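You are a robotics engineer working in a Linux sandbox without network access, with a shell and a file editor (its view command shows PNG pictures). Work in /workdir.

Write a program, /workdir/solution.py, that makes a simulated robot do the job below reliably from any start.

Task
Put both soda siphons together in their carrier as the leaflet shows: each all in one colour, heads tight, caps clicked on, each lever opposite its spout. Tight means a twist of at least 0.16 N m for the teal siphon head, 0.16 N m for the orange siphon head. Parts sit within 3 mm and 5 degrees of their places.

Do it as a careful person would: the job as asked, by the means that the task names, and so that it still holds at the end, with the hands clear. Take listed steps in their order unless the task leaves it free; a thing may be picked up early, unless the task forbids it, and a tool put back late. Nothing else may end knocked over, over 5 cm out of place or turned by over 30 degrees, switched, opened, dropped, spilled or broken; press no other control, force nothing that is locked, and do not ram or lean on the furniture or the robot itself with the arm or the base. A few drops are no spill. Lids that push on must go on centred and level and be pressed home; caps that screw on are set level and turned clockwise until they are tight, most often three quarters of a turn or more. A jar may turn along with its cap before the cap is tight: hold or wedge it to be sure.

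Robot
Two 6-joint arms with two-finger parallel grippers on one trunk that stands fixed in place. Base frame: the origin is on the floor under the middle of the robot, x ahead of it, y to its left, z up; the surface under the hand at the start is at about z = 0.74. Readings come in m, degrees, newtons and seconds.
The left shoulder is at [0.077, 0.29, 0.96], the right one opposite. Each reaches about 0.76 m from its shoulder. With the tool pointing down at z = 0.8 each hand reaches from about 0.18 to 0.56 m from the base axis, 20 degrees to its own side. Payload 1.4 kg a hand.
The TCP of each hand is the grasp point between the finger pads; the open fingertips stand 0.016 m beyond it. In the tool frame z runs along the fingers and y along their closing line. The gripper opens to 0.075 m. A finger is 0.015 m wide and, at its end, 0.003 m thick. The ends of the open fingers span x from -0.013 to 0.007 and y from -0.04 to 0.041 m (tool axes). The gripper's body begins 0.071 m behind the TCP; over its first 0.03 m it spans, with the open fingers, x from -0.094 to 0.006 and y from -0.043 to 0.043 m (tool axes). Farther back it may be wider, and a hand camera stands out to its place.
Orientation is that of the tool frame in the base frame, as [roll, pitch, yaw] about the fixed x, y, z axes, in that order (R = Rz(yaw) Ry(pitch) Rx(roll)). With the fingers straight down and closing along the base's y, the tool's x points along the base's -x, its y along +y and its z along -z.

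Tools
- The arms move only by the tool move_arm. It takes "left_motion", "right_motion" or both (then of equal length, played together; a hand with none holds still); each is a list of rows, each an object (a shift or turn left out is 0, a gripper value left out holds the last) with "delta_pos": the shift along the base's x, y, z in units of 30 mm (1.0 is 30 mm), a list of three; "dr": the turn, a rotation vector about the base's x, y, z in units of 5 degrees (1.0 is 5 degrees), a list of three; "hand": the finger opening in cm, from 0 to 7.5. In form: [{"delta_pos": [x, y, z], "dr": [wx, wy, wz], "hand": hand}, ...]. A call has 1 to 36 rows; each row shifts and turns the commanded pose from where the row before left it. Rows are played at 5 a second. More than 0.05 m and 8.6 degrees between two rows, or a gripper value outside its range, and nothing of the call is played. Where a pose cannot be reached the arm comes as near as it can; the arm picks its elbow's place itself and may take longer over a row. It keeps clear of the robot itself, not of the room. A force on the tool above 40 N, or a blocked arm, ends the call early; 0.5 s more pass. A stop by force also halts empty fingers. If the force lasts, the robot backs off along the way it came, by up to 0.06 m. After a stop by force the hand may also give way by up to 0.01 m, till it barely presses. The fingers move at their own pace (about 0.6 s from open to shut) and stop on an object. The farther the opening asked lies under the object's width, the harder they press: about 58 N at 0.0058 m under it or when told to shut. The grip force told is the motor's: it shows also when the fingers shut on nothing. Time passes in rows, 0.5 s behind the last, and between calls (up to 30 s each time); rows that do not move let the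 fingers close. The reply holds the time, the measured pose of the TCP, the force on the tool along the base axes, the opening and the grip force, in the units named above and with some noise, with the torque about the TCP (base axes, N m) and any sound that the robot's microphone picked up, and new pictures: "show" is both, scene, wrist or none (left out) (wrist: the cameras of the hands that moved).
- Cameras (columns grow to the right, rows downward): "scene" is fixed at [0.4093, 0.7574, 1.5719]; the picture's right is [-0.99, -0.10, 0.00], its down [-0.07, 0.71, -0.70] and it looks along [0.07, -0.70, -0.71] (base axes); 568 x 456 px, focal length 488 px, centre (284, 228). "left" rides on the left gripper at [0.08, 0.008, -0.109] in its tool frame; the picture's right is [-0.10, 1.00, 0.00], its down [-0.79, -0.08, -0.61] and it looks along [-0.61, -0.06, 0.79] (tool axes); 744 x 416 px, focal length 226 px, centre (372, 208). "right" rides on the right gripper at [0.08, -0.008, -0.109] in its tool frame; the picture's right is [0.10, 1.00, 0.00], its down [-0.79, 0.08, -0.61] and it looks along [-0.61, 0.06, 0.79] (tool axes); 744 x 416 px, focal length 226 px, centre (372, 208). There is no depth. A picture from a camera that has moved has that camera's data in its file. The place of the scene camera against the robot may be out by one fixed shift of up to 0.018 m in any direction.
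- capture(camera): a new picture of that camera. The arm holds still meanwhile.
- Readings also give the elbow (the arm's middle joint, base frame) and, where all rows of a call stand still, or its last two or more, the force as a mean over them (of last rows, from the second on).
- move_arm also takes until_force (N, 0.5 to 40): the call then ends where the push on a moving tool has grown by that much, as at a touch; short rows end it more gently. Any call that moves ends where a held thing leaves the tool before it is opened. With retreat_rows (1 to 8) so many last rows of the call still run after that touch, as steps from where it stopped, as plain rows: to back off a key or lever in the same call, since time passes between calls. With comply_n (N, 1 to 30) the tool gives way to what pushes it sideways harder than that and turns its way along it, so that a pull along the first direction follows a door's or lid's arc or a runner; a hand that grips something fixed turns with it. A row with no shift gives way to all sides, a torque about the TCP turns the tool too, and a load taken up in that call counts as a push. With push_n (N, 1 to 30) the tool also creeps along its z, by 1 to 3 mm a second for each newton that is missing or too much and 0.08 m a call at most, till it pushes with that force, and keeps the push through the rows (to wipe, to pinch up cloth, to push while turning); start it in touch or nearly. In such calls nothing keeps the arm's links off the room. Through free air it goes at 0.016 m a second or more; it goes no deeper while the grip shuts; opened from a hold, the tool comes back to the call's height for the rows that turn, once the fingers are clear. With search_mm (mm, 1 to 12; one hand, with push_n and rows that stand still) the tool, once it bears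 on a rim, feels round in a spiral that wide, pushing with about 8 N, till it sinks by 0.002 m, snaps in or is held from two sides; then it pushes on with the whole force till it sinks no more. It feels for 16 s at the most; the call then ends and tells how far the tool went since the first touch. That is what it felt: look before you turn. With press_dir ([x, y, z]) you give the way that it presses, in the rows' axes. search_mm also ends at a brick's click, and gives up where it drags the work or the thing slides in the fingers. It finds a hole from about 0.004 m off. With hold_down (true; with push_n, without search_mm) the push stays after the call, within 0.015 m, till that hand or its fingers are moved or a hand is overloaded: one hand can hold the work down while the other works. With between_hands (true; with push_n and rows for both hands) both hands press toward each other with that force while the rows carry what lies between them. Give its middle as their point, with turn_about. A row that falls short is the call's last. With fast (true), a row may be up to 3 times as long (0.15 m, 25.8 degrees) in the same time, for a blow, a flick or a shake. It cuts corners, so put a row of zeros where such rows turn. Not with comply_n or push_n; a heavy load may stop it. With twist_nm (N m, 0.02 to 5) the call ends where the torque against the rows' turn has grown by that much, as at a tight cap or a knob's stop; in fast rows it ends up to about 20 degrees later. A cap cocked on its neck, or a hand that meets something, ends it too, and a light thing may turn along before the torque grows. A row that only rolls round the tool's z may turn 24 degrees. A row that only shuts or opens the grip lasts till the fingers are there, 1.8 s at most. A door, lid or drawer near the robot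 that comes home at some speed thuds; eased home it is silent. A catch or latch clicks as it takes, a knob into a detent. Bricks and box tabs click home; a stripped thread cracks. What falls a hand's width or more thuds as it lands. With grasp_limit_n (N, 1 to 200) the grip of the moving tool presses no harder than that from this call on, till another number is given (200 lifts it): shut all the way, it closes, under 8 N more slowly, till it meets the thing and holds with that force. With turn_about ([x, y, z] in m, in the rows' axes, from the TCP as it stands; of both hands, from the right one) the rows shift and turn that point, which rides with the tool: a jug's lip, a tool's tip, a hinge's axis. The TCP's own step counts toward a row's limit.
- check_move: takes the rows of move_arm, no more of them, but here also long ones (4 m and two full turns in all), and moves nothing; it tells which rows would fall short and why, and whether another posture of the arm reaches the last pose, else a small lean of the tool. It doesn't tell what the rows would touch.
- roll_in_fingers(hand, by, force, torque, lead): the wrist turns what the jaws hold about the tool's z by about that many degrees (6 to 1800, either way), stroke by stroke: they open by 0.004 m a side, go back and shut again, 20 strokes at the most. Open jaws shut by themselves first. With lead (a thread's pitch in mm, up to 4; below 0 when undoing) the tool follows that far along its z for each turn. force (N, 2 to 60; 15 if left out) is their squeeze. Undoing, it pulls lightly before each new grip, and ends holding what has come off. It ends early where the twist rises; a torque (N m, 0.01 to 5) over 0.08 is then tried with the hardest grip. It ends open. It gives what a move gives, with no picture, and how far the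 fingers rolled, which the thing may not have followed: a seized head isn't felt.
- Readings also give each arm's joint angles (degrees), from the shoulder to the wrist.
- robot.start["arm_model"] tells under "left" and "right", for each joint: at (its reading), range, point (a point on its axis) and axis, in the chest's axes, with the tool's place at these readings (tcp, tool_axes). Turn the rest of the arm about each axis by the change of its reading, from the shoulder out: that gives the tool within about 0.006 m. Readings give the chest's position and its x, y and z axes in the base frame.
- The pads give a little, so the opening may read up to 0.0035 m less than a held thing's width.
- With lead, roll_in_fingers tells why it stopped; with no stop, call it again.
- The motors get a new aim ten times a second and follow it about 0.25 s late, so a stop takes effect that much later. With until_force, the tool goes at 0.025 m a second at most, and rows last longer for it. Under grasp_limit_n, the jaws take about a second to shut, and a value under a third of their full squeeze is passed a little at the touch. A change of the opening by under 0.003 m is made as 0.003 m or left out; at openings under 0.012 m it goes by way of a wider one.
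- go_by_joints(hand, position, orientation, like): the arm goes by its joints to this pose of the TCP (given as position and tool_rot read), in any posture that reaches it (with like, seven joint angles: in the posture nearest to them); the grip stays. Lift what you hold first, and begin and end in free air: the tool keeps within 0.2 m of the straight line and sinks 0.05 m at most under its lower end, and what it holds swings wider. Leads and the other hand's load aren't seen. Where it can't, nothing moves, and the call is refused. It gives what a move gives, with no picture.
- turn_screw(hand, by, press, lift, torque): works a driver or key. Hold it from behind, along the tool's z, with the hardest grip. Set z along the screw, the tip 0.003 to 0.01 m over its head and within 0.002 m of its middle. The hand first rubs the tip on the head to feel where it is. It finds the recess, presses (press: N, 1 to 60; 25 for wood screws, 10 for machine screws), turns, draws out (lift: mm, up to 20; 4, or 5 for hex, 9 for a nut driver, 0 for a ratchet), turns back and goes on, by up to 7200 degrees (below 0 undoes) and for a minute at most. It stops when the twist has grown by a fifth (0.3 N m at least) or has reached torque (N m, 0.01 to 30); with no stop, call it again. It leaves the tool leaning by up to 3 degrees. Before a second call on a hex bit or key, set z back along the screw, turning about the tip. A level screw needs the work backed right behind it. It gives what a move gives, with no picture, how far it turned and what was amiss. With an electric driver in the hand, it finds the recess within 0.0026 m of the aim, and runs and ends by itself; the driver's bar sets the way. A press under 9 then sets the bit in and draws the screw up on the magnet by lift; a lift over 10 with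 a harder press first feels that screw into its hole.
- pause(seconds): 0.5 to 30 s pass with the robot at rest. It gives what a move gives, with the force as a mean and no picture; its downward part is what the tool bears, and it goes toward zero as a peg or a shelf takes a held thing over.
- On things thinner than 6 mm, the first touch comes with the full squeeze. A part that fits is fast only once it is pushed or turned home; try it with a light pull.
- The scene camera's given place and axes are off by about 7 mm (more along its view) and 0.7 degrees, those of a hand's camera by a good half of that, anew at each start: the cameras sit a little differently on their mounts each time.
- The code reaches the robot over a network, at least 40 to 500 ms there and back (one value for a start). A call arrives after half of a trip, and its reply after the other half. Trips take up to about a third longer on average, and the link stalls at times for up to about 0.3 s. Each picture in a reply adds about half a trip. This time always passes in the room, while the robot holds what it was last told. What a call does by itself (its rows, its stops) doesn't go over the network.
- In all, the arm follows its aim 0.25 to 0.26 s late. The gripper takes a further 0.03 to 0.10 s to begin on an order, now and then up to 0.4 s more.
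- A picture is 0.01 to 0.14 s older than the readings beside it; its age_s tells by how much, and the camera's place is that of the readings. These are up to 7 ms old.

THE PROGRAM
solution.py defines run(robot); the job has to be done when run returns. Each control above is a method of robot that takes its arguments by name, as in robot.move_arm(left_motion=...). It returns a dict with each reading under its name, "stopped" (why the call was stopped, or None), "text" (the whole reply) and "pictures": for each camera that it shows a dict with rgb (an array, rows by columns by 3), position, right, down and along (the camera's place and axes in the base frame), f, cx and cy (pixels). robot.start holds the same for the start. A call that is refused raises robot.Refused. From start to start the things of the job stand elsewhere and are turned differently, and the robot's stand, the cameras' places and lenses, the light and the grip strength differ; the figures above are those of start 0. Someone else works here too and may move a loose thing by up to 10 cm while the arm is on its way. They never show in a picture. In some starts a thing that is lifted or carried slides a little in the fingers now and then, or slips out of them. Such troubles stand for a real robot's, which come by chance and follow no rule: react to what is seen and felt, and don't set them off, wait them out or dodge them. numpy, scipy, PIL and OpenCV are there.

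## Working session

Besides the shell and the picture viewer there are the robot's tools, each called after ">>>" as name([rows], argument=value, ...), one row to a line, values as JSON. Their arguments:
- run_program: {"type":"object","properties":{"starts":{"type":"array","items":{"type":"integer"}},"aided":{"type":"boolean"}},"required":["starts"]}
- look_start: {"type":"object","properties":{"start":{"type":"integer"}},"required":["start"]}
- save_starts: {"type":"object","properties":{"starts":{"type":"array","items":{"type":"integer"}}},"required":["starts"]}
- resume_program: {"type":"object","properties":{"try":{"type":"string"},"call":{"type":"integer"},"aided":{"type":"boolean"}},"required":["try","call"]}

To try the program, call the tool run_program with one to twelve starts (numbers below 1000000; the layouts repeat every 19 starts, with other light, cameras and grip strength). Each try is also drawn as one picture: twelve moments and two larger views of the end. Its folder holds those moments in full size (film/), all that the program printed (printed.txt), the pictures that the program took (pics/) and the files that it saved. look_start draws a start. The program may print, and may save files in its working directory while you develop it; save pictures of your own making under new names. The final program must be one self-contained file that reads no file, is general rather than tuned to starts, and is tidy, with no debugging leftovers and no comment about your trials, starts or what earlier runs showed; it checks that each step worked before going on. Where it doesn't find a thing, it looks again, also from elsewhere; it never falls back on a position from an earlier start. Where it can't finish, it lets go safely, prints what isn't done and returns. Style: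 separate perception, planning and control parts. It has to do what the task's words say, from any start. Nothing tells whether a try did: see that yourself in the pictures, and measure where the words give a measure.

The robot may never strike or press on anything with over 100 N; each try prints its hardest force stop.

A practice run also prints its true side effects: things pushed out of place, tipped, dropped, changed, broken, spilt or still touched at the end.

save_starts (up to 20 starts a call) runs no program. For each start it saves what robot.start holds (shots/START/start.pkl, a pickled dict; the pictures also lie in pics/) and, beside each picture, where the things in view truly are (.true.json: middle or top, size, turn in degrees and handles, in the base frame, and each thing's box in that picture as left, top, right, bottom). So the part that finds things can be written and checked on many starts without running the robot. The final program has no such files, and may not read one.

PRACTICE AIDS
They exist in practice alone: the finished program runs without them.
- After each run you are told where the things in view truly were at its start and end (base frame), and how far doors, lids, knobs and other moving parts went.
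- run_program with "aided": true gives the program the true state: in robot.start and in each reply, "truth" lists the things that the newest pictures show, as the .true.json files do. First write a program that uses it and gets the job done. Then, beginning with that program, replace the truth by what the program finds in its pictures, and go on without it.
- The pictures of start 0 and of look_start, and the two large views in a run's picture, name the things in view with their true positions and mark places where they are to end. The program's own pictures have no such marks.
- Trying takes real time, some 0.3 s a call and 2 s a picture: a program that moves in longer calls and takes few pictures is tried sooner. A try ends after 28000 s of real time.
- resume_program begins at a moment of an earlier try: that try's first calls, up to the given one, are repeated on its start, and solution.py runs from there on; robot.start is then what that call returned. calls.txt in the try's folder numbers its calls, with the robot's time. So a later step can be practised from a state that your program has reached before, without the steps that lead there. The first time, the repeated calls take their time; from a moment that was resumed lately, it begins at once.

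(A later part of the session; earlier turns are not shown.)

```bash
cd /workdir && cat src/plan.py
```

```text
# ======================================================================================
# Planning: free space
# ======================================================================================

PARKED = np.array([0, -20, 105, 55, 0, 0]) * DEG


def balls(points, radius):
    return np.column_stack([points, np.full(len(points), radius)])


# The arm as balls (middle, radius); parts far from the fingertips are given some room to spare.
LINK_BALLS = [(joint, balls(np.linspace(a, b, 2 + int(norm(np.subtract(b, a)) / 35)) * MM, (radius + 8) * MM))
              for joint, a, b, radius in RODS]
BODY_BALLS = np.vstack([balls(thin_out(PALM.skin, 0.018), 9 * MM), balls(thin_out(CAMERA_BODY.skin, 0.009), 3 * MM)])
FINGER_SKIN = FINGERS[1].skin
FINGER_BALLS = np.vstack([balls(thin_out(FINGER_SKIN[FINGER_SKIN[:, 2] > -0.015], 0.004), 0),
                          balls(thin_out(FINGER_SKIN[FINGER_SKIN[:, 2] <= -0.015], 0.012), 3 * MM)])


def hand_balls(gap):
    finger = FINGER_BALLS + (0, gap / 2, 0, 0)
    return np.vstack([BODY_BALLS, finger, finger * (1, -1, 1, 1)])


def room_distance(points):
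    """The distance to the table and the robot's own stand."""
    x, y, z = np.moveaxis(points, -1, 0)
    stand = np.max([x - 0.17, abs(y) - 0.45, z - 0.885], 0)
    return np.min([z - TABLE, stand, np.hypot(x + 0.07, y) - 0.06], 0)


def obstacles_for(world, hand, but=()):
    """The wall and the things that a hand doesn't carry, as (shape, pose, margin)."""
    return [(WALL, shift(y=world.table_edge), 0)] + [(thing.shape, thing.T, 0.01 if thing is world.leaflet else 0)
                                                     for thing in world.known() if thing not in but and not thing.rides_on(hand)]


def clearance(hand, readings, gap, obstacles, load=None):
    """How far the arm and its load keep from everything at each of these readings, up to 4 cm."""
    on_tool = hand_balls(gap)
    if load is not None:
        on_tool = np.vstack([on_tool, balls(carry(inverse(hand.T) @ load.T, thin_out(load.shape.skin, 0.008)), 0)])
    frames, groups = hand.frames(readings), [*LINK_BALLS, (6, on_tool)]
    points = np.concatenate([carry(frames[:, joint], own[:, :3]) for joint, own in groups], 1)
    radii = np.broadcast_to(np.concatenate([own[:, 3] for _, own in groups]), points.shape[:2])
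    gaps = np.minimum(room_distance(points) - radii, 0.04)
    for shape, T, margin in obstacles:
        offsets = points - carry(T, shape.middle)
        near = np.einsum('...i,...i', offsets, offsets) < (shape.radius + margin + radii + gaps) ** 2
        if near.any():
            gaps[near] = np.minimum(gaps[near], shape.distance(carry(inverse(T), points[near])) - radii[near] - margin)
    return gaps.min(1)


def strain(readings, margin=3 * DEG):
    """How awkward postures are; infinite out of reach."""
    room = np.nan_to_num(np.minimum(readings - JOINT_LOW, JOINT_HIGH - readings), nan=0.0)
    cost = (np.maximum(1 - room / (25 * DEG), 0) ** 2).sum(-1) * 2 + (readings[..., 4] / (80 * DEG)) ** 2
    return np.where(room.min(-1) > margin, cost, np.inf)


def span(a, b):
    """About how far the hand travels between two postures."""
    return norm((b - a) * (0.55, 0.55, 0.45, 0.27, 0.22, 0.12), axis=-1)


def find_route(world, hand, goal, gap):
    """Postures that lead from the present one to the goal by free straight lines, or None."""
    obstacles, load = obstacles_for(world, hand) + world.other(hand).bodies(), world.load_of(hand)
    ends = np.array([hand.reading, goal])
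    at_ends = clearance(hand, ends, gap, obstacles, load)

    def free(a, b):
        path = np.linspace(a, b, 2 + int(span(a, b) / 0.012))
        need = np.minimum((at_ends[:, None] - 2 * MM + 0.2 * span(ends[:, None], path)).min(0), 0.025)
        return (clearance(hand, path, gap, obstacles, load) >= need).all()

    tools = hand.frames(ends)[:, 6]
    inward = unit((hand.foot.T[:3, 3] - tools[:, :3, 3]) * (1, 1, 0))
    nodes = np.vstack([ends, *(hand.readings_for(pose(back * inward + up * UP) @ tools)
                               for up in (0.04, 0.1, 0.18) for back in (0, 0.08, 0.18)),
                       *(ends - (0, lift * DEG, 0, 0, 0, 0) for lift in (12, 30))])
    for extra in (0, 60):
        wild = np.random.default_rng(0).normal((ends.mean(0) + PARKED) / 2, 25 * DEG, (extra, 6))
        nodes = np.vstack([nodes, wild])
        nodes = np.vstack([ends, nodes[2:][np.isfinite(strain(nodes[2:]))]])
        lengths, checked = span(nodes[:, None], nodes) + 0.05, set()
        while True:
            distances, before = dijkstra(lengths, indices=1, return_predecessors=True)
            if np.isinf(distances[0]):
                break
            chain = [0]
            while chain[-1] != 1:
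                chain.append(before[chain[-1]])
            blocked = next((pair for pair in zip(chain, chain[1:])
                            if pair not in checked and (checked.add(pair) or not free(*nodes[list(pair)]))), None)
            if blocked is None:
                return nodes[chain[1:]]
            lengths[blocked] = lengths[blocked[::-1]] = np.inf
    return None


def parking_posture(world, hand):
    """A posture drawn back from the work, and turned outward as far as the wall leaves room."""
    postures = PARKED + np.outer(np.arange(25, -6, -5) * DEG * np.sign(FEET[hand.side][1]), np.eye(6)[0])
    return postures[np.argmax(clearance(hand, postures, 0.075, obstacles_for(world, hand)))]


def find_viewpoint(world, hand, points, across=None, also_clear=(), through=(), nearest=0.19, least_drop=0.0, chance=None):
    """A posture from which the hand's camera has the points in plain sight, best square to the direction `across`.

    With `chance`, a random generator, it isn't always the same one.
    """
    target, mount = points.mean(0), inverse(hand.T) @ hand.camera.T
    bearing, drop, distance, aside = np.array(list(itertools.product(
        np.arange(-120, 121, 12) * DEG, np.array([15, 27, 40, 55, 70]) * DEG, nearest * np.array([1, 1.25, 1.6, 2.1]),
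        np.array([-30, 0, 30]) * DEG))).T
    sights = np.column_stack([np.cos(bearing) * np.cos(drop), np.sin(bearing) * np.cos(drop), -np.sin(drop)])
    tools = tool_pose(target - distance[:, None] * sights, bearing + aside, 75 * DEG - drop) @ pose(-mount[:3, 3])
    readings = hand.readings_for(tools)
    costs = strain(readings) / 2 + 2 * distance / nearest + span(hand.reading, readings) + abs(aside) / 2 + drop
    costs += 12 * np.maximum(least_drop - drop, 0) + (0 if chance is None else chance.normal(0, 0.7, len(costs)))
    if across is not None:
        costs += 6 * (sights @ across) ** 2
    bodies, opaque = (obstacles_for(world, hand, but) + world.other(hand).bodies() for but in ((), through))
    for k in np.argsort(costs)[:min(300, np.isfinite(costs).sum())]:
        eye = (tools[k] @ mount)[:3, 3]
        hidden = np.any([shape.hides(carry(inverse(T), points), carry(inverse(T), eye), margin) for shape, T, margin in opaque], 0)
        if hidden.mean() < 0.3 and clearance(hand, readings[[k]], hand.gap, bodies + list(also_clear))[0] > 0.02:
            return readings[k]
    return None


# ======================================================================================
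# Planning: grasps, and places to take hold anew
# ======================================================================================

# Bands to grip, the better one first: the heights that the fingers keep between, the width, and
# the z on the pads at which the part's axis passes (all in mm).
BANDS = {'bottle': [(118, 137, 31.6, 3)], 'seal': [(6, 15, 27, 10)], 'tube': [(128, 142, 18, 9), (95, 126, 8, 12)],
         'head': [(38, 47, 33.2, 9), (6, 29, 41.4, 6)], 'pin': [(21, 32, 15.6, 10)], 'cap': [(4, 22, 33.6, 6)]}
SPINS, LEANS = np.arange(0, 360, 15) * DEG, np.arange(-180, 180, 7.5) * DEG
OPENING = 0.016


@functools.cache
def grasps_of(kind):
    """The ways to hold a kind of part: the tool's poses in the part's frame, the widths and what each costs."""
    shape, grasps = part_shape(kind, ''), []
    tip = np.array([(FINGER_NEAR, 0, 16), (-4.4, 0, 16), (-9.7, 0, 12), (-16, 0, 3)]) * MM
    for (rank, band), lean in itertools.product(enumerate(BANDS[kind]), LEANS):
        low, high, width, depth = np.multiply(band, MM)
        G = tool_pose((0, 0, 0), 0, lean) @ shift(MM, 0, -depth)
        heights = carry(G, tip)[:, 2]
        G = shift(z=low - heights.min() if abs(lean) < 91 * DEG else high - heights.max()) @ G
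        axis = np.outer(np.arange(low, high, MM / 2), UP)
        touch = (FINGERS[1].distance(carry(inverse(G), axis) + (0, MM, 0)) < 0).sum() * MM / 2
        spun = turn('z', SPINS[:1 if kind in ROUND else None]) @ G
        hand = np.vstack([hand_balls(width + 0.004), hand_balls(width + OPENING)[len(BODY_BALLS):]])
        gaps = (shape.distance(carry(spun, hand[:, :3])) - hand[:, 3]).min(1)
        metal = np.min([solid.distance(carry(spun, hand[:, :3])).min(1) for solid in shape.solids[1:]] + [np.ones(len(spun))], 0)
        if touch > 3.5 * MM:
            costs = 0.5 * rank + 3 * MM / touch + np.maximum(1 - metal / 0.008, 0) ** 2
            grasps += [(T, width, cost) for T, gap, cost in zip(spun, gaps, costs) if gap > 1.2 * MM]
    return [np.array(column) for column in zip(*grasps)]


def free_spots(world, part):
    """Places on the table, within easy reach, with room for a part and a hand around it."""
    spots = np.array(list(itertools.product(np.arange(0.3, 0.53, 0.025), np.arange(max(-0.5, world.table_edge + 0.12), 0.45, 0.025),
                                             [TABLE + 0.01])))
    room = np.min([thing.shape.distance(carry(inverse(thing.T), spots)) for thing in world.known() if thing is not part], 0)
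    chosen = []
    for k in np.argsort(-np.minimum(room, 0.12) + 0.01 * abs(spots[:, 1])):
        if room[k] > part.shape.radius / 2 + 0.035 and all(norm(spots[k] - other) > 0.07 for other in chosen):
            chosen.append(spots[k])
    return chosen[:12]


def table_poses(world, part):
    """For each free spot and way to rest there, the poses of the part that look alike."""
    rests = []
    for lean, spins in RESTS[part.kind]:
        if lean == 0 or lean < 180 and (part.kind in ('head', 'tube') or part.upset and part.T[2, 2] < 0.5):
            yaws = SPINS[:1] if lean == 0 and part.kind in ROUND else SPINS[::2]
            rests += [turn('z', yaw) @ resting(part.shape, lean, spin) for spin in spins or [0] for yaw in yaws]
    return [shift(*spot[:2]) @ rest @ alike(part) for spot in free_spots(world, part) for rest in rests]


def alike(part):
    return turn('z', SPINS[:None if part.kind in ROUND else 1])


class Leg:
    """One hand at one place of a part: the part's pose, the tool's pose on it, and the width there."""

    def __init__(self, hand, place, grasp, width, rise, at_goal):
        self.hand, self.place, self.grasp, self.width, self.rise, self.at_goal = hand, place, grasp, width, rise, at_goal

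    @property
    def tool(self):
        return self.place @ self.grasp


class Transfer:
    """The ways to bring a part from where it is (station 0) to its goal (station 1), perhaps by stations on the table."""
    REGRASP = 4.0

    def __init__(self, world, part, goals, rises, tables=(), also_clear=()):
        self.world, self.part, self.hands, self.also_clear = world, part, list(world.hands.values()), list(also_clear)
        self.grasps, self.widths, grasp_costs = grasps_of(part.kind)
        self.held = None
        if part.parent in self.hands:
            self.grasps = np.concatenate([self.grasps, [inverse(part.T) @ part.parent.T]])
            self.widths, grasp_costs = np.append(self.widths, part.parent.gap), np.append(grasp_costs, 0)
            self.held = 2 * (len(self.grasps) - 1) + self.hands.index(part.parent)
        stations = [(part.T @ alike(part))[:None if self.held is None else 0], goals, *tables]
        self.places, self.stations = np.concatenate(stations), np.repeat(range(len(stations)), [len(own) for own in stations])
        self.rises = np.append(rises, np.full(len(tables), 0.045))[self.stations]

        ups = self.places[:, 2, :3]
        slant, pitch = ups @ self.grasps[:, :3, 1].T, ups @ self.grasps[:, :3, 2].T
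        camera_low = self.places[:, 2, 3:] + ups @ carry(self.grasps, (0.09, 0, -0.102)).T
        place, grasp = np.nonzero((abs(slant) < np.where(abs(ups[:, 2:]) < 0.5, 0.75, 0.2)) & (pitch < 0.1) & (camera_low > TABLE + 0.005))
        costs = grasp_costs[grasp] / 2 + 5 * slant[place, grasp] ** 2 + 0.4 * (1 + pitch[place, grasp])
        batches = np.array_split(np.arange(len(place)), 1 + len(place) // 20000)
        costs = np.column_stack([costs + np.concatenate([self.strains(hand, place[batch], grasp[batch]) for batch in batches])
                                 for hand in self.hands])
        edge, side = np.nonzero(np.isfinite(costs))
        self.place, self.hold, self.cost = place[edge], 2 * grasp[edge] + side, costs[edge, side]
        self.station, self.checked = self.stations[self.place], np.zeros(len(edge), bool)

    def strains(self, hand, place, grasp):
        tools = self.places[place] @ self.grasps[grasp]
        costs = strain(hand.readings_for(tools))
        near = np.isfinite(costs)
        costs[near] += strain(hand.readings_for(shift(z=self.rises[place[near]]) @ tools[near]))
        return costs / 2

    def leg(self, edge):
        place, (grasp, side) = self.place[edge], divmod(self.hold[edge], 2)
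        return Leg(self.hands[side], self.places[place], self.grasps[grasp], self.widths[grasp], self.rises[place], self.station[edge] == 1)

    def check(self, edge):
        """Adds to an edge's cost for how near the hand comes to things on its way down and up."""
        leg = self.leg(edge)
        readings = leg.hand.readings_for(shift(z=np.linspace(0.004, leg.rise, 4)) @ leg.tool)
        obstacles = obstacles_for(self.world, leg.hand, [self.part]) + self.also_clear
        room = min(clearance(leg.hand, readings, leg.width + OPENING, obstacles + [(self.part.shape, leg.place, -0.003)]))
        self.cost[edge] += 3 * max(1 - room / 0.008, 0) ** 2 if room > 0.002 else np.inf
        self.checked[edge] = True

    def easiest_take(self):
        """What it costs at least to get hold of the part where it is."""
        edges = np.nonzero(self.station == 0)[0]
        while np.isfinite(self.cost[edges]).any():
            edge = edges[self.cost[edges].argmin()]
            if self.checked[edge]:
                return self.cost[edge]
            self.check(edge)
        return math.inf

    def best_leg(self):
        """What to do next on the cheapest way: where to take the part, or where to put it if it is held."""
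        while True:
            left = np.full(self.stations.max() + 2, np.inf)
            left[1] = 0
            for _ in range(4):
                putting, onward = self.cost + left[self.station], np.full(2 * len(self.grasps), np.inf)
                np.minimum.at(onward, self.hold, putting)
                taking = np.where(self.hold == self.held, np.inf, self.cost + onward[self.hold] + self.REGRASP)
                np.minimum.at(left, self.station, taking)
            chain, options = [], np.nonzero(self.station == 0 if self.held is None else self.hold == self.held)[0]
            holding = self.held is not None
            while not (chain and self.station[chain[-1]] == 1):
                totals = (self.cost + left[self.station] if holding else taking)[options]
                if not np.isfinite(totals).any() or len(chain) > 10:
                    return None
                chain.append(options[totals.argmin()])
                if not self.checked[chain[-1]]:
                    ranked = options[np.argsort(totals)[:np.isfinite(totals).sum()]]
                    for edge in ranked[~self.checked[ranked]][:6]:
                        self.check(edge)
                    break
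                options = np.nonzero(self.station == self.station[chain[-1]] if holding else self.hold == self.hold[chain[-1]])[0]
                holding = not holding
            else:
                self.chain, self.total = chain, sum(self.cost[chain])
                return self.leg(chain[0])


def next_leg(world, part, goals, rises):
    """The next leg of a part's way; straight to the goal unless that is too awkward."""
    direct = Transfer(world, part, goals, rises)
    if direct.held is None and direct.easiest_take() == math.inf:
        return None
    leg = direct.best_leg()
    if leg is not None and direct.total < Transfer.REGRASP + 2:
        return leg
    return Transfer(world, part, goals, rises, table_poses(world, part)).best_leg()


# ======================================================================================
# Planning: turning a head on its bottle
# ======================================================================================

class Sweep:
    """A hand that grips a head from the side, just above its spout, and swings about its axis between two bearings."""
    LEAN, LOWEST, OPEN = 75 * DEG, 0.041, 0.047

    def __init__(self, head, hand, first=0.0, last=0.0):
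        self.head, self.hand, self.first, self.last = head, hand, first, last

    def tool(self, bearing, lift=0.0):
        grasp = tool_pose((0, 0, 0), 0, self.LEAN) @ shift(MM, 0, -0.009)
        height = self.LOWEST + lift - carry(grasp, (FINGER_NEAR * MM, 0, 0.016))[2]
        return pose(self.head.T[:3, 3]) @ turn('z', bearing) @ shift(z=height) @ grasp

    def bearing(self):
        return heading(self.hand.T[:2, 2])


def find_sweep(world, head):
    """The widest easy swing that either hand can make about a head, or None."""
    bearings, options = np.arange(110, -111, -5) * DEG, []
    for hand in world.hands.values():
        sweep = Sweep(head, hand)
        readings = hand.readings_for(sweep.tool(bearings, -0.004))
        costs = np.maximum(strain(readings), strain(hand.readings_for(sweep.tool(bearings, 0.035))))
        reached = np.isfinite(costs)
        if reached.any():
            room = clearance(hand, readings[reached], Sweep.OPEN, obstacles_for(world, hand, [head]))
            costs[reached] += np.where(room > 0.012, 0, np.inf)
        for first, steps in itertools.product(range(len(bearings)), range(6, 25)):
            if first + steps < len(bearings):
                worst = costs[first:first + steps + 1].max()
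                options.append((steps / 24 - 0.2 * worst - 1.5 * max(worst - 0.8, 0), hand, bearings[first], bearings[first + steps]))
    worth, *sweep = max(options, key=lambda option: option[0])
    return Sweep(head, *sweep) if np.isfinite(worth) else None
```

```bash
cd /workdir && cat src/world.py
```

```text
# ======================================================================================
# Perception: the joint estimate
# ======================================================================================

class Belief:
    """Small corrections x to all frames and to the arms' readings, with their joint covariance P."""

    def __init__(self):
        self.x, self.P = np.zeros(0), np.zeros((0, 0))

    def add(self, spreads, means=0.0):
        slot = slice(len(self.x), len(self.x) + len(spreads))
        self.x, self.P = np.append(self.x, np.zeros(len(spreads)) + means), np.pad(self.P, (0, len(spreads)))
        self.P[slot, slot] = np.diag(np.square(spreads))
        return slot

    def weigh(self, prior, J, info, pull):
        """One Gauss-Newton step from `prior` with evidence on J x. Returns the covariance that would follow."""
        PJ = self.P @ J.T
        gain = np.linalg.solve((np.eye(len(J)) + info @ J @ PJ).T, PJ.T).T
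        self.x = prior + gain @ (pull + info @ J @ (self.x - prior))
        P = self.P - gain @ info @ PJ.T
        return (P + P.T) / 2

    def observe(self, J, miss, spread):
        info = np.diag(1 / np.square(spread))
        self.P = self.weigh(self.x, J, info, info @ miss)

    def rewrite(self, slot, rows):
        """The corrections in a slot become the given mix of all the old ones."""
        self.P[slot] = rows @ self.P
        self.P[:, slot] = self.P @ rows.T


def six(shifts, turns):
    return np.r_[np.broadcast_to(shifts, 3), np.broadcast_to(turns, 3)]


class Frame:
    """A pose that is known only roughly, and rides on a parent frame or on the base."""

    def __init__(self, belief, local=np.eye(4), spread=np.zeros(6), parent=None):
        self.belief, self.local, self.parent = belief, local, parent
        self.slot = belief.add(spread)

    @property
    def T(self):
        own = self.local @ displacement(self.belief.x[self.slot])
        return own if self.parent is None else self.parent.T @ own

    def jacobian(self):
        """The frame's twist in the base frame for each unit of the belief's corrections."""
        J = np.zeros((6, len(self.belief.x))) if self.parent is None else self.parent.jacobian()
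        J[:, self.slot] += adjoint(self.T)
        return J

    def against(self, other, point):
        """The same for a point of this frame, less that of another frame."""
        return adjoint(pose(-point)) @ (self.jacobian() - (0 if other is None else other.jacobian()))

    def doubt(self, other, point):
        """The spread of the frame's pose against another frame, along the base's axes."""
        J = self.against(other, point)
        return np.sqrt(abs(((J @ self.belief.P) * J).sum(1)))

    def put(self, T, parent=None):
        """Gives the frame a new mean pose and parent; what is known of its error stays."""
        self.parent, self.local = parent, T if parent is None else inverse(parent.T) @ T
        self.belief.x[self.slot] = 0

    def take_over(self, frame, parent=None):
        """Takes a frame's present pose and error, and from now on rides on `parent`."""
        J = frame.against(parent, np.zeros(3))
        self.put(frame.T, parent)
        self.belief.rewrite(self.slot, adjoint(inverse(self.T)) @ J)

    def rides_on(self, other):
        return self.parent is not None and (self.parent is other or self.parent.rides_on(other))


class Thing(Frame):
    """A part or fixture. Its play is how it can shift and turn unseen: along the base's axes, or a holding tool's."""
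    SLIDES, LOOSE, SNUG = six((MM, MM, 0), (0, 0, 1.5 * DEG)), six(MM, 2 * DEG), six((0.2 * MM, 0.2 * MM, 0.05 * MM), 0.1 * DEG)
    IN_GRIP = six((MM, 0.15 * MM, MM), (0.5 * DEG, 2 * DEG, 0.5 * DEG))

    def __init__(self, belief, kind, colour):
        super().__init__(belief)
        self.kind, self.colour, self.shape = kind, colour, part_shape(kind, colour)
        self.name, self.play = f'{colour} {kind}', self.SLIDES
        self.found = False  # its pose is known
        self.missed = False  # the last good look didn't show it there
        self.upset = False  # it may rest in an unusual way

    @property
    def middle(self):
        return carry(self.T, self.shape.middle)

    def attach(self, parent, play):
        """From now on the thing rides on another frame, or on the base."""
        self.take_over(self, parent)
        self.play = play

    def reset(self, T, spread, play, parent=None, camera=None):
        """Starts afresh with the thing at T. If a camera saw it there on the table, it shares that camera's error."""
        self.put(T, parent)
        J = np.zeros((6, len(self.belief.x)))
        if camera is not None:
            ray, seen = T[:3, 3] - camera.T[:3, 3], camera.against(None, T[:3, 3])
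            J[:3], J[5] = seen[:3] - np.outer(ray / min(ray[2], -0.3 * norm(ray)), seen[2]), seen[5]
            J[2] = 0
        self.belief.rewrite(self.slot, adjoint(pose(R=T[:3, :3].T)) @ J)
        self.loosen(spread)
        self.found, self.missed, self.play = True, False, play

    def loosen(self, spread, pivot=None):
        """Adds to the error, along the axes of the pose `pivot` and about its origin."""
        A = adjoint(inverse(self.T) @ (pose(self.middle) if pivot is None else pivot))
        A[5] *= self.kind not in ROUND
        self.belief.P[self.slot, self.slot] += (A * np.square(spread)) @ A.T

    def shake(self, amount=1.0):
        """Allows for so much of its play."""
        self.loosen(amount * self.play, self.parent.T if isinstance(self.parent, Hand) else None)

    def supports(self):
        """The things under this one, from the top down."""
        return [self.parent, *self.parent.supports()] if isinstance(self.parent, Thing) else []

    def expect(self, T, spread, frame=None):
        """Takes as evidence that the thing lies at T, a pose that rides on `frame`."""
        self.belief.observe(self.against(frame, T[:3, 3]), mismatch(self.T, T), spread)


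class Hand(Frame):
    """Where a tool truly is: the readings, with offsets, give and backlash in the joints, and some wobble."""
    WOBBLE, BACKLASH = six(0.5 * MM, 0.1 * DEG), 0.15 * DEG
    # For each joint: a fixed offset, give under the arm's weight, slack taken up by weight, and by the last move.
    TYPICAL = np.array([[0, 0, 0, 0, 0, 0], [0, .05, .1, .2, .3, 0], [0, 0, 0, 0, .08, .16], [-.14, -.06, -.02, -.02, -.06, -.06]]) * DEG
    SPREADS = np.array([[1, 1, 1.5, 2.5, 2.5, 2.5], [0, .03, .08, .2, .3, 0], [0, 0, 0, .1, .05, .05], [.05] * 6]) * DEG
    JOINT_SIGNS = {'left': (-1, 1, 1, 1, 1, 1), 'right': (1, 1, 1, 1, -1, -1)}

    def __init__(self, belief, side, reply):
        self.side, self.name = side, f'{side} hand'
        self.foot = Frame(belief, pose(FEET[side]), six(8 * MM, DEG))
        self.errors = belief.add(self.SPREADS.ravel(), self.TYPICAL.ravel())
        self.belief, self.parent, self.slot = belief, self.foot, belief.add(self.WOBBLE)
        self.gap, self.last_way = reply[f'{side}_finger_gap'], np.zeros(6)
        self.take(self.joints_in(reply))
        read = pose(FEET[side]) @ forward(self.reading)
        self.camera = Frame(belief, inverse(read) @ camera_pose(reply['pictures'][side]), six((3 * MM, 3 * MM, 5 * MM), 0.4 * DEG), self)
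        self.fingers = [Finger(self, sign) for sign in FINGERS]
        belief.observe(self.against(None, read[:3, 3])[:3], np.zeros(3), np.full(3, 8 * MM))

    def joints_in(self, reply):
        """The joint readings, refined by the reading of the tool's pose."""
        q = (np.delete(reply[f'{self.side}_joint angles'], 2) - (0, 0, 0, 0, 90, 0)) * self.JOINT_SIGNS[self.side] * DEG
        R = Rotation.from_euler('xyz', reply[f'{self.side}_tool_rot'], degrees=True).as_matrix()
        T, frames = pose(np.subtract(reply[f'{self.side}_position'], FEET[self.side]), R), joint_frames(q)
        weights = six(DEG / MM, 1)
        J = joint_twists(frames, T[:3, 3]) * weights[:, None]
        return q + np.linalg.solve(J.T @ J + np.eye(6), J.T @ (weights * mismatch(frames[6], T)))

    def causes_at(self, q):
        torques = weight_torques(q)
        return np.array([np.ones(6), torques, np.tanh(torques / 0.05), self.last_way])

    def take(self, reading):
        self.reading, self.causes = reading, self.causes_at(reading)

    def offsets(self, causes):
        return (causes * self.belief.x[self.errors].reshape(4, 6)).sum(0)

    def follow(self, reply, path=None):
        """Takes in new readings, after a move along `path` or after holding still."""
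        self.gap, reading = reply[f'{self.side}_finger_gap'], self.joints_in(reply)
        travel = abs(reading - self.reading).max()
        if path is None and travel < 0.15 * DEG:
            return
        q = self.reading
        for later in [] if path is None else path:
            later = np.where(abs(later - reading) > DEG, later, q)
            self.last_way, q = np.clip(self.last_way + (later - q) / self.BACKLASH, -1, 1), later
        self.last_way = np.clip(self.last_way + (reading - q) / self.BACKLASH, -1, 1)
        self.take(reading)
        self.forget_wobble(0.96 * math.exp(-travel / (8 * DEG)))

    def forget_wobble(self, kept, size=1.0):
        self.belief.x[self.slot] *= kept
        self.belief.rewrite(self.slot, kept * np.eye(len(self.belief.x))[self.slot])
        self.belief.P[self.slot, self.slot] += (1 - kept ** 2) * np.diag((size * self.WOBBLE) ** 2)

    @property
    def joints(self):
        return self.reading + self.offsets(self.causes)

    @property
    def local(self):
        return forward(self.joints)

    def frames(self, readings):
        """The true frames of the joints and the tool at other readings."""
        return self.foot.T @ joint_frames(readings + self.offsets(self.causes))

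    def readings_for(self, tools):
        """The readings at which the tool truly is at these poses, or NaN."""
        return joints_for(inverse(self.foot.T) @ tools @ displacement(-self.belief.x[self.slot])) - self.offsets(self.causes)

    def jacobian(self):
        J = super().jacobian()
        J[:, self.errors] += np.tile(joint_twists(self.frames(self.reading), np.zeros(3)), 4) * self.causes.ravel()
        return J

    def bodies(self, reading=None):
        """The arm's own (shape, pose, margin), as it may hide things or be in the way."""
        frames = self.frames(self.reading if reading is None else reading)
        T = frames[6] @ displacement(self.belief.x[self.slot])
        return ([(shape, T @ shift(y=sign * self.gap / 2), 1.5 * MM) for sign, shape in FINGERS.items()]
                + [(PALM, T, 3 * MM), (CAMERA_BODY, T, 3 * MM)] + [(shape, frames[joint], 8 * MM) for joint, shape in LINKS])


class Finger:
    """An empty finger, whose outline tells how the camera sits on the hand."""

    def __init__(self, hand, sign):
        self.hand, self.sign, self.shape, self.jacobian = hand, sign, FINGERS[sign], hand.jacobian

    @property
    def T(self):
        return self.hand.T @ shift(y=self.sign * self.hand.gap / 2)


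class Sighting:
    """What one view tells of one thing."""
    POINT_NOISE, EDGE_BIAS, SHAPE_ERROR = 0.3, 0.2, six(0.12 * MM, 0.15 * DEG)

    def __init__(self, view, thing):
        self.view, self.thing = view, thing
        self.outline = outline = Outline(view, thing.shape, thing.T)
        if isinstance(thing, Finger) and len(outline):
            backdrop = sample(view.light, outline.across(np.array([10.0])))[:, 0]
            outline.keep(outline.rim & (outline.local[:, 2] > -0.044) & (backdrop > 110))

    def seek(self, P, narrowing):
        """Looks for the outline as far off as it may be. Returns the widest reach, in pixels."""
        outline, T = self.outline, self.thing.T
        outline.pixels = self.view.project(carry(T, outline.local))[0]
        self.J = self.thing.jacobian() - self.view.camera.jacobian()
        slopes = outline.slopes(self.view, T)[1]
        spreads = np.sqrt(abs(((slopes @ (self.J @ P @ self.J.T)) * slopes).sum(1)))
        self.reach = np.clip(np.minimum(3 * spreads + 1, 18) * narrowing, 1.8, None)
        self.offsets, self.clear = outline.seek_edge(self.view, self.reach)
        wide = (self.reach > 5) & ~np.isin(outline.colours, GREYS)
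        if wide.any():
            offsets, clear = outline.seek_colour(self.view, self.reach)
            self.offsets[wide], self.clear[wide] = offsets[wide], clear[wide]
        return self.reach.max()

    def evidence(self, sharpness):
        """Information on the thing's twist against the camera, and the pull on it, less what may be bias."""
        T = self.thing.T
        moved, slopes = self.outline.slopes(self.view, T)
        self.misses = self.offsets - moved
        weights = self.clear / (1 + (self.misses * sharpness / self.reach) ** 2) ** 2
        weights *= min(1, self.outline.spacing / 4) / (self.POINT_NOISE * np.maximum(1, self.reach / 3)) ** 2
        A = np.column_stack([slopes, self.outline.rim])
        bias = np.diag([0] * 6 + [self.EDGE_BIAS])
        bias[:6, :6] = adjoint(pose(carry(T, self.outline.local.mean(0)))) * self.SHAPE_ERROR
        info, pull = A.T @ (A * weights[:, None]), A.T @ (weights * self.misses)
        lessen = np.linalg.inv(np.eye(7) + info @ bias @ bias.T)
        return (lessen @ info)[:6, :6], (lessen @ pull)[:6]

    def judge(self):
        """How long the visible rim is, and how much of it has the right colour inside and an edge on it."""
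        outline = self.outline
        main = outline.rim & (outline.colours != 'steel')
        self.length = main.sum() * outline.spacing
        inside = outline.within(self.view, np.array([-3.5, -1.5, 0.5])).max(1) > 0.4
        self.coloured = inside[main].mean() if main.any() else 0
        depths = self.view.project(carry(self.thing.T, outline.local))[1]
        self.edged = ((self.clear > 0.1) & (abs(self.misses) < 0.6 + 0.3 * MM * self.view.f / depths))[main].mean() if main.any() else 0
        self.telling = self.length > 45
        self.agrees = self.coloured > 0.55 and self.edged > 0.3


class World:
    """All that is believed about the things and the hands, and the latest views of them."""
    MEMORY = 14

    def __init__(self, reply):
        self.belief = belief = Belief()
        self.hands = {side: Hand(belief, side, reply) for side in FEET}
        self.cameras = {side: hand.camera for side, hand in self.hands.items()}
        self.cameras['scene'] = Frame(belief, camera_pose(reply['pictures']['scene']), six(14 * MM, 0.6 * DEG))
        self.balances = {name: grey_balance(reply['pictures'][name]) for name in self.cameras}
        self.table_edge = -0.47  # the y of the table's right edge, behind which stands a wall; near till it is seen
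        self.views, self.spare_frames = [], [Frame(belief) for _ in range(self.MEMORY)]
        self.leaflet, self.carrier, self.stand = (Thing(belief, *pair) for pair in
                                                  (('leaflet', 'paper'), ('carrier', 'wood'), ('stand', 'brown')))
        self.bottles, self.heads, self.caps = ([Thing(belief, kind, colour) for colour in ('teal', 'orange')]
                                               for kind in ('bottle', 'head', 'cap'))
        self.seals, self.pins, self.tubes = ([Thing(belief, *pair) for _ in range(2)] for pair in
                                             (('seal', 'red'), ('pin', 'brass'), ('tube', 'white')))
        self.things = [self.leaflet, self.carrier, *self.bottles, self.stand, *self.tubes, *self.heads, *self.caps,
                       *self.seals, *self.pins]

    def known(self):
        return [thing for thing in self.things if thing.found and all(support.found for support in thing.supports())]

    def other(self, hand):
        return next(other for other in self.hands.values() if other is not hand)

    def load_of(self, hand):
        return next((thing for thing in self.known() if thing.parent is hand), None)

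    def view_of(self, name, picture):
        return View(name, picture, self.cameras[name], self.balances[name])

    def robot_bodies(self, view):
        if view.robot_cover is not None:
            return view.robot_bodies
        return [body for side, hand in self.hands.items() for body in hand.bodies()
                if side != view.name or body[0] in (PALM, *FINGERS.values())]

    def remember(self, view):
        """Notes with a view where the camera and the robot were, so that it can be searched later."""
        frame = self.spare_frames.pop() if self.spare_frames else self.views.pop(0).camera
        frame.take_over(view.camera)
        view.camera, view.T, view.robot_bodies = frame, frame.T, self.robot_bodies(view)
        view.robot_cover = np.zeros(view.size[::-1], np.uint8)
        for shape, T, _ in view.robot_bodies:
            view.paint(view.robot_cover, shape.solids, T)
        self.views.append(view)

    def sightings(self, view, things):
        sightings = [Sighting(view, thing) for thing in things]
        bodies = [(thing.shape, thing.T, MM) for thing in self.known()] + self.robot_bodies(view)
        if any(isinstance(thing, Finger) for thing in things):
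            bodies = [(shape, T, 0) for shape, T, _ in bodies]
        drop_hidden(view, [sighting.outline for sighting in sightings], bodies)
        return [sighting for sighting in sightings if len(sighting.outline) > 5]

    def fit(self, view, things, prior=None):
        """Moves the belief till the outlines of the things lie on the picture's edges."""
        belief = self.belief
        prior = belief.x.copy() if prior is None else prior
        narrowing, reach, sightings = 1.0, math.inf, []
        while reach > 1.8:
            view.T = view.camera.T
            if reach > 4:
                sightings = self.sightings(view, things)
            if not sightings:
                return {}
            reach = max(sighting.seek(belief.P, narrowing) for sighting in sightings)
            narrowing *= 0.55
            J = np.vstack([sighting.J for sighting in sightings])
            for sharpness in (1.5, 2.5, 3):
                infos, pulls = zip(*(sighting.evidence(sharpness) for sighting in sightings))
                P = belief.weigh(prior, J, block_diag(*infos), np.concatenate(pulls))
                view.T = view.camera.T
        belief.P = P
        for sighting in sightings:
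            sighting.judge()
        return {sighting.thing: sighting for sighting in sightings}

    def aim(self, view, things):
        """Fits a camera whose direction is still rough: first tries turns of it for the best overlap of colours."""
        prior = self.belief.x.copy()
        steps = np.arange(-10, 10.1, 1.25) * DEG
        turns = np.array(list(itertools.product(steps, steps, steps[::4] * 0.8)))
        scores = np.zeros(len(turns))
        view.T = view.camera.T
        for thing in things:
            points = carry(thing.T, thing.shape.skin[::len(thing.shape.skin) // 60])
            seen = carry(pose(R=Rotation.from_rotvec(-turns).as_matrix()) @ inverse(view.T), points)
            pixels = view.centre + view.f * seen[..., :2] / np.maximum(seen[..., 2:], 1e-3)
            blurred = cv2.GaussianBlur(view.masks[thing.colour], (0, 0), 2)
            scores += (sample(blurred, pixels) / 255 * view.shows(pixels, seen[..., 2])).sum(1) * (thing.colour not in GREYS)
        best = turns[np.argmax(scores - 0.03 * (norm(turns, axis=1) / DEG) ** 2)]
        info = np.eye(3) / (0.3 * DEG) ** 2
        self.belief.weigh(prior, view.camera.jacobian()[3:], info, info @ view.T[:3, :3] @ best)
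        return self.fit(view, things, prior)

    def track(self, view):
        """Fits a view. A thing that fits badly may have shifted; one that isn't there is left out and marked as missed."""
        belief = self.belief
        things = [thing for thing in self.known() if thing is not self.leaflet]
        fit = self.aim if view.camera.doubt(self.cameras['scene'], view.T[:3, 3])[3:].max() > DEG else self.fit
        x, P = belief.x.copy(), belief.P.copy()

        def attempt(shifted, absent):
            belief.x, belief.P = x.copy(), P.copy()
            for thing in shifted:
                thing.shake(5)
            return fit(view, [thing for thing in things if thing not in absent])

        first = attempt([], [])
        doubtful = [thing for thing, sighting in first.items() if sighting.telling and sighting.edged < 0.65]
        second = attempt(doubtful, []) if doubtful else {}
        shifted = [thing for thing in doubtful if thing in second and second[thing].edged > max(first[thing].edged + 0.2, 0.55)]
        best = {thing: second[thing] if thing in shifted else first[thing] for thing in first}
        absent = [thing for thing, sighting in best.items() if not sighting.agrees]
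        for thing, sighting in best.items():
            if sighting.telling:
                thing.missed = not sighting.agrees if thing.parent is None else sighting.coloured < 0.45
        return attempt(shifted, absent) if doubtful or absent else first
```

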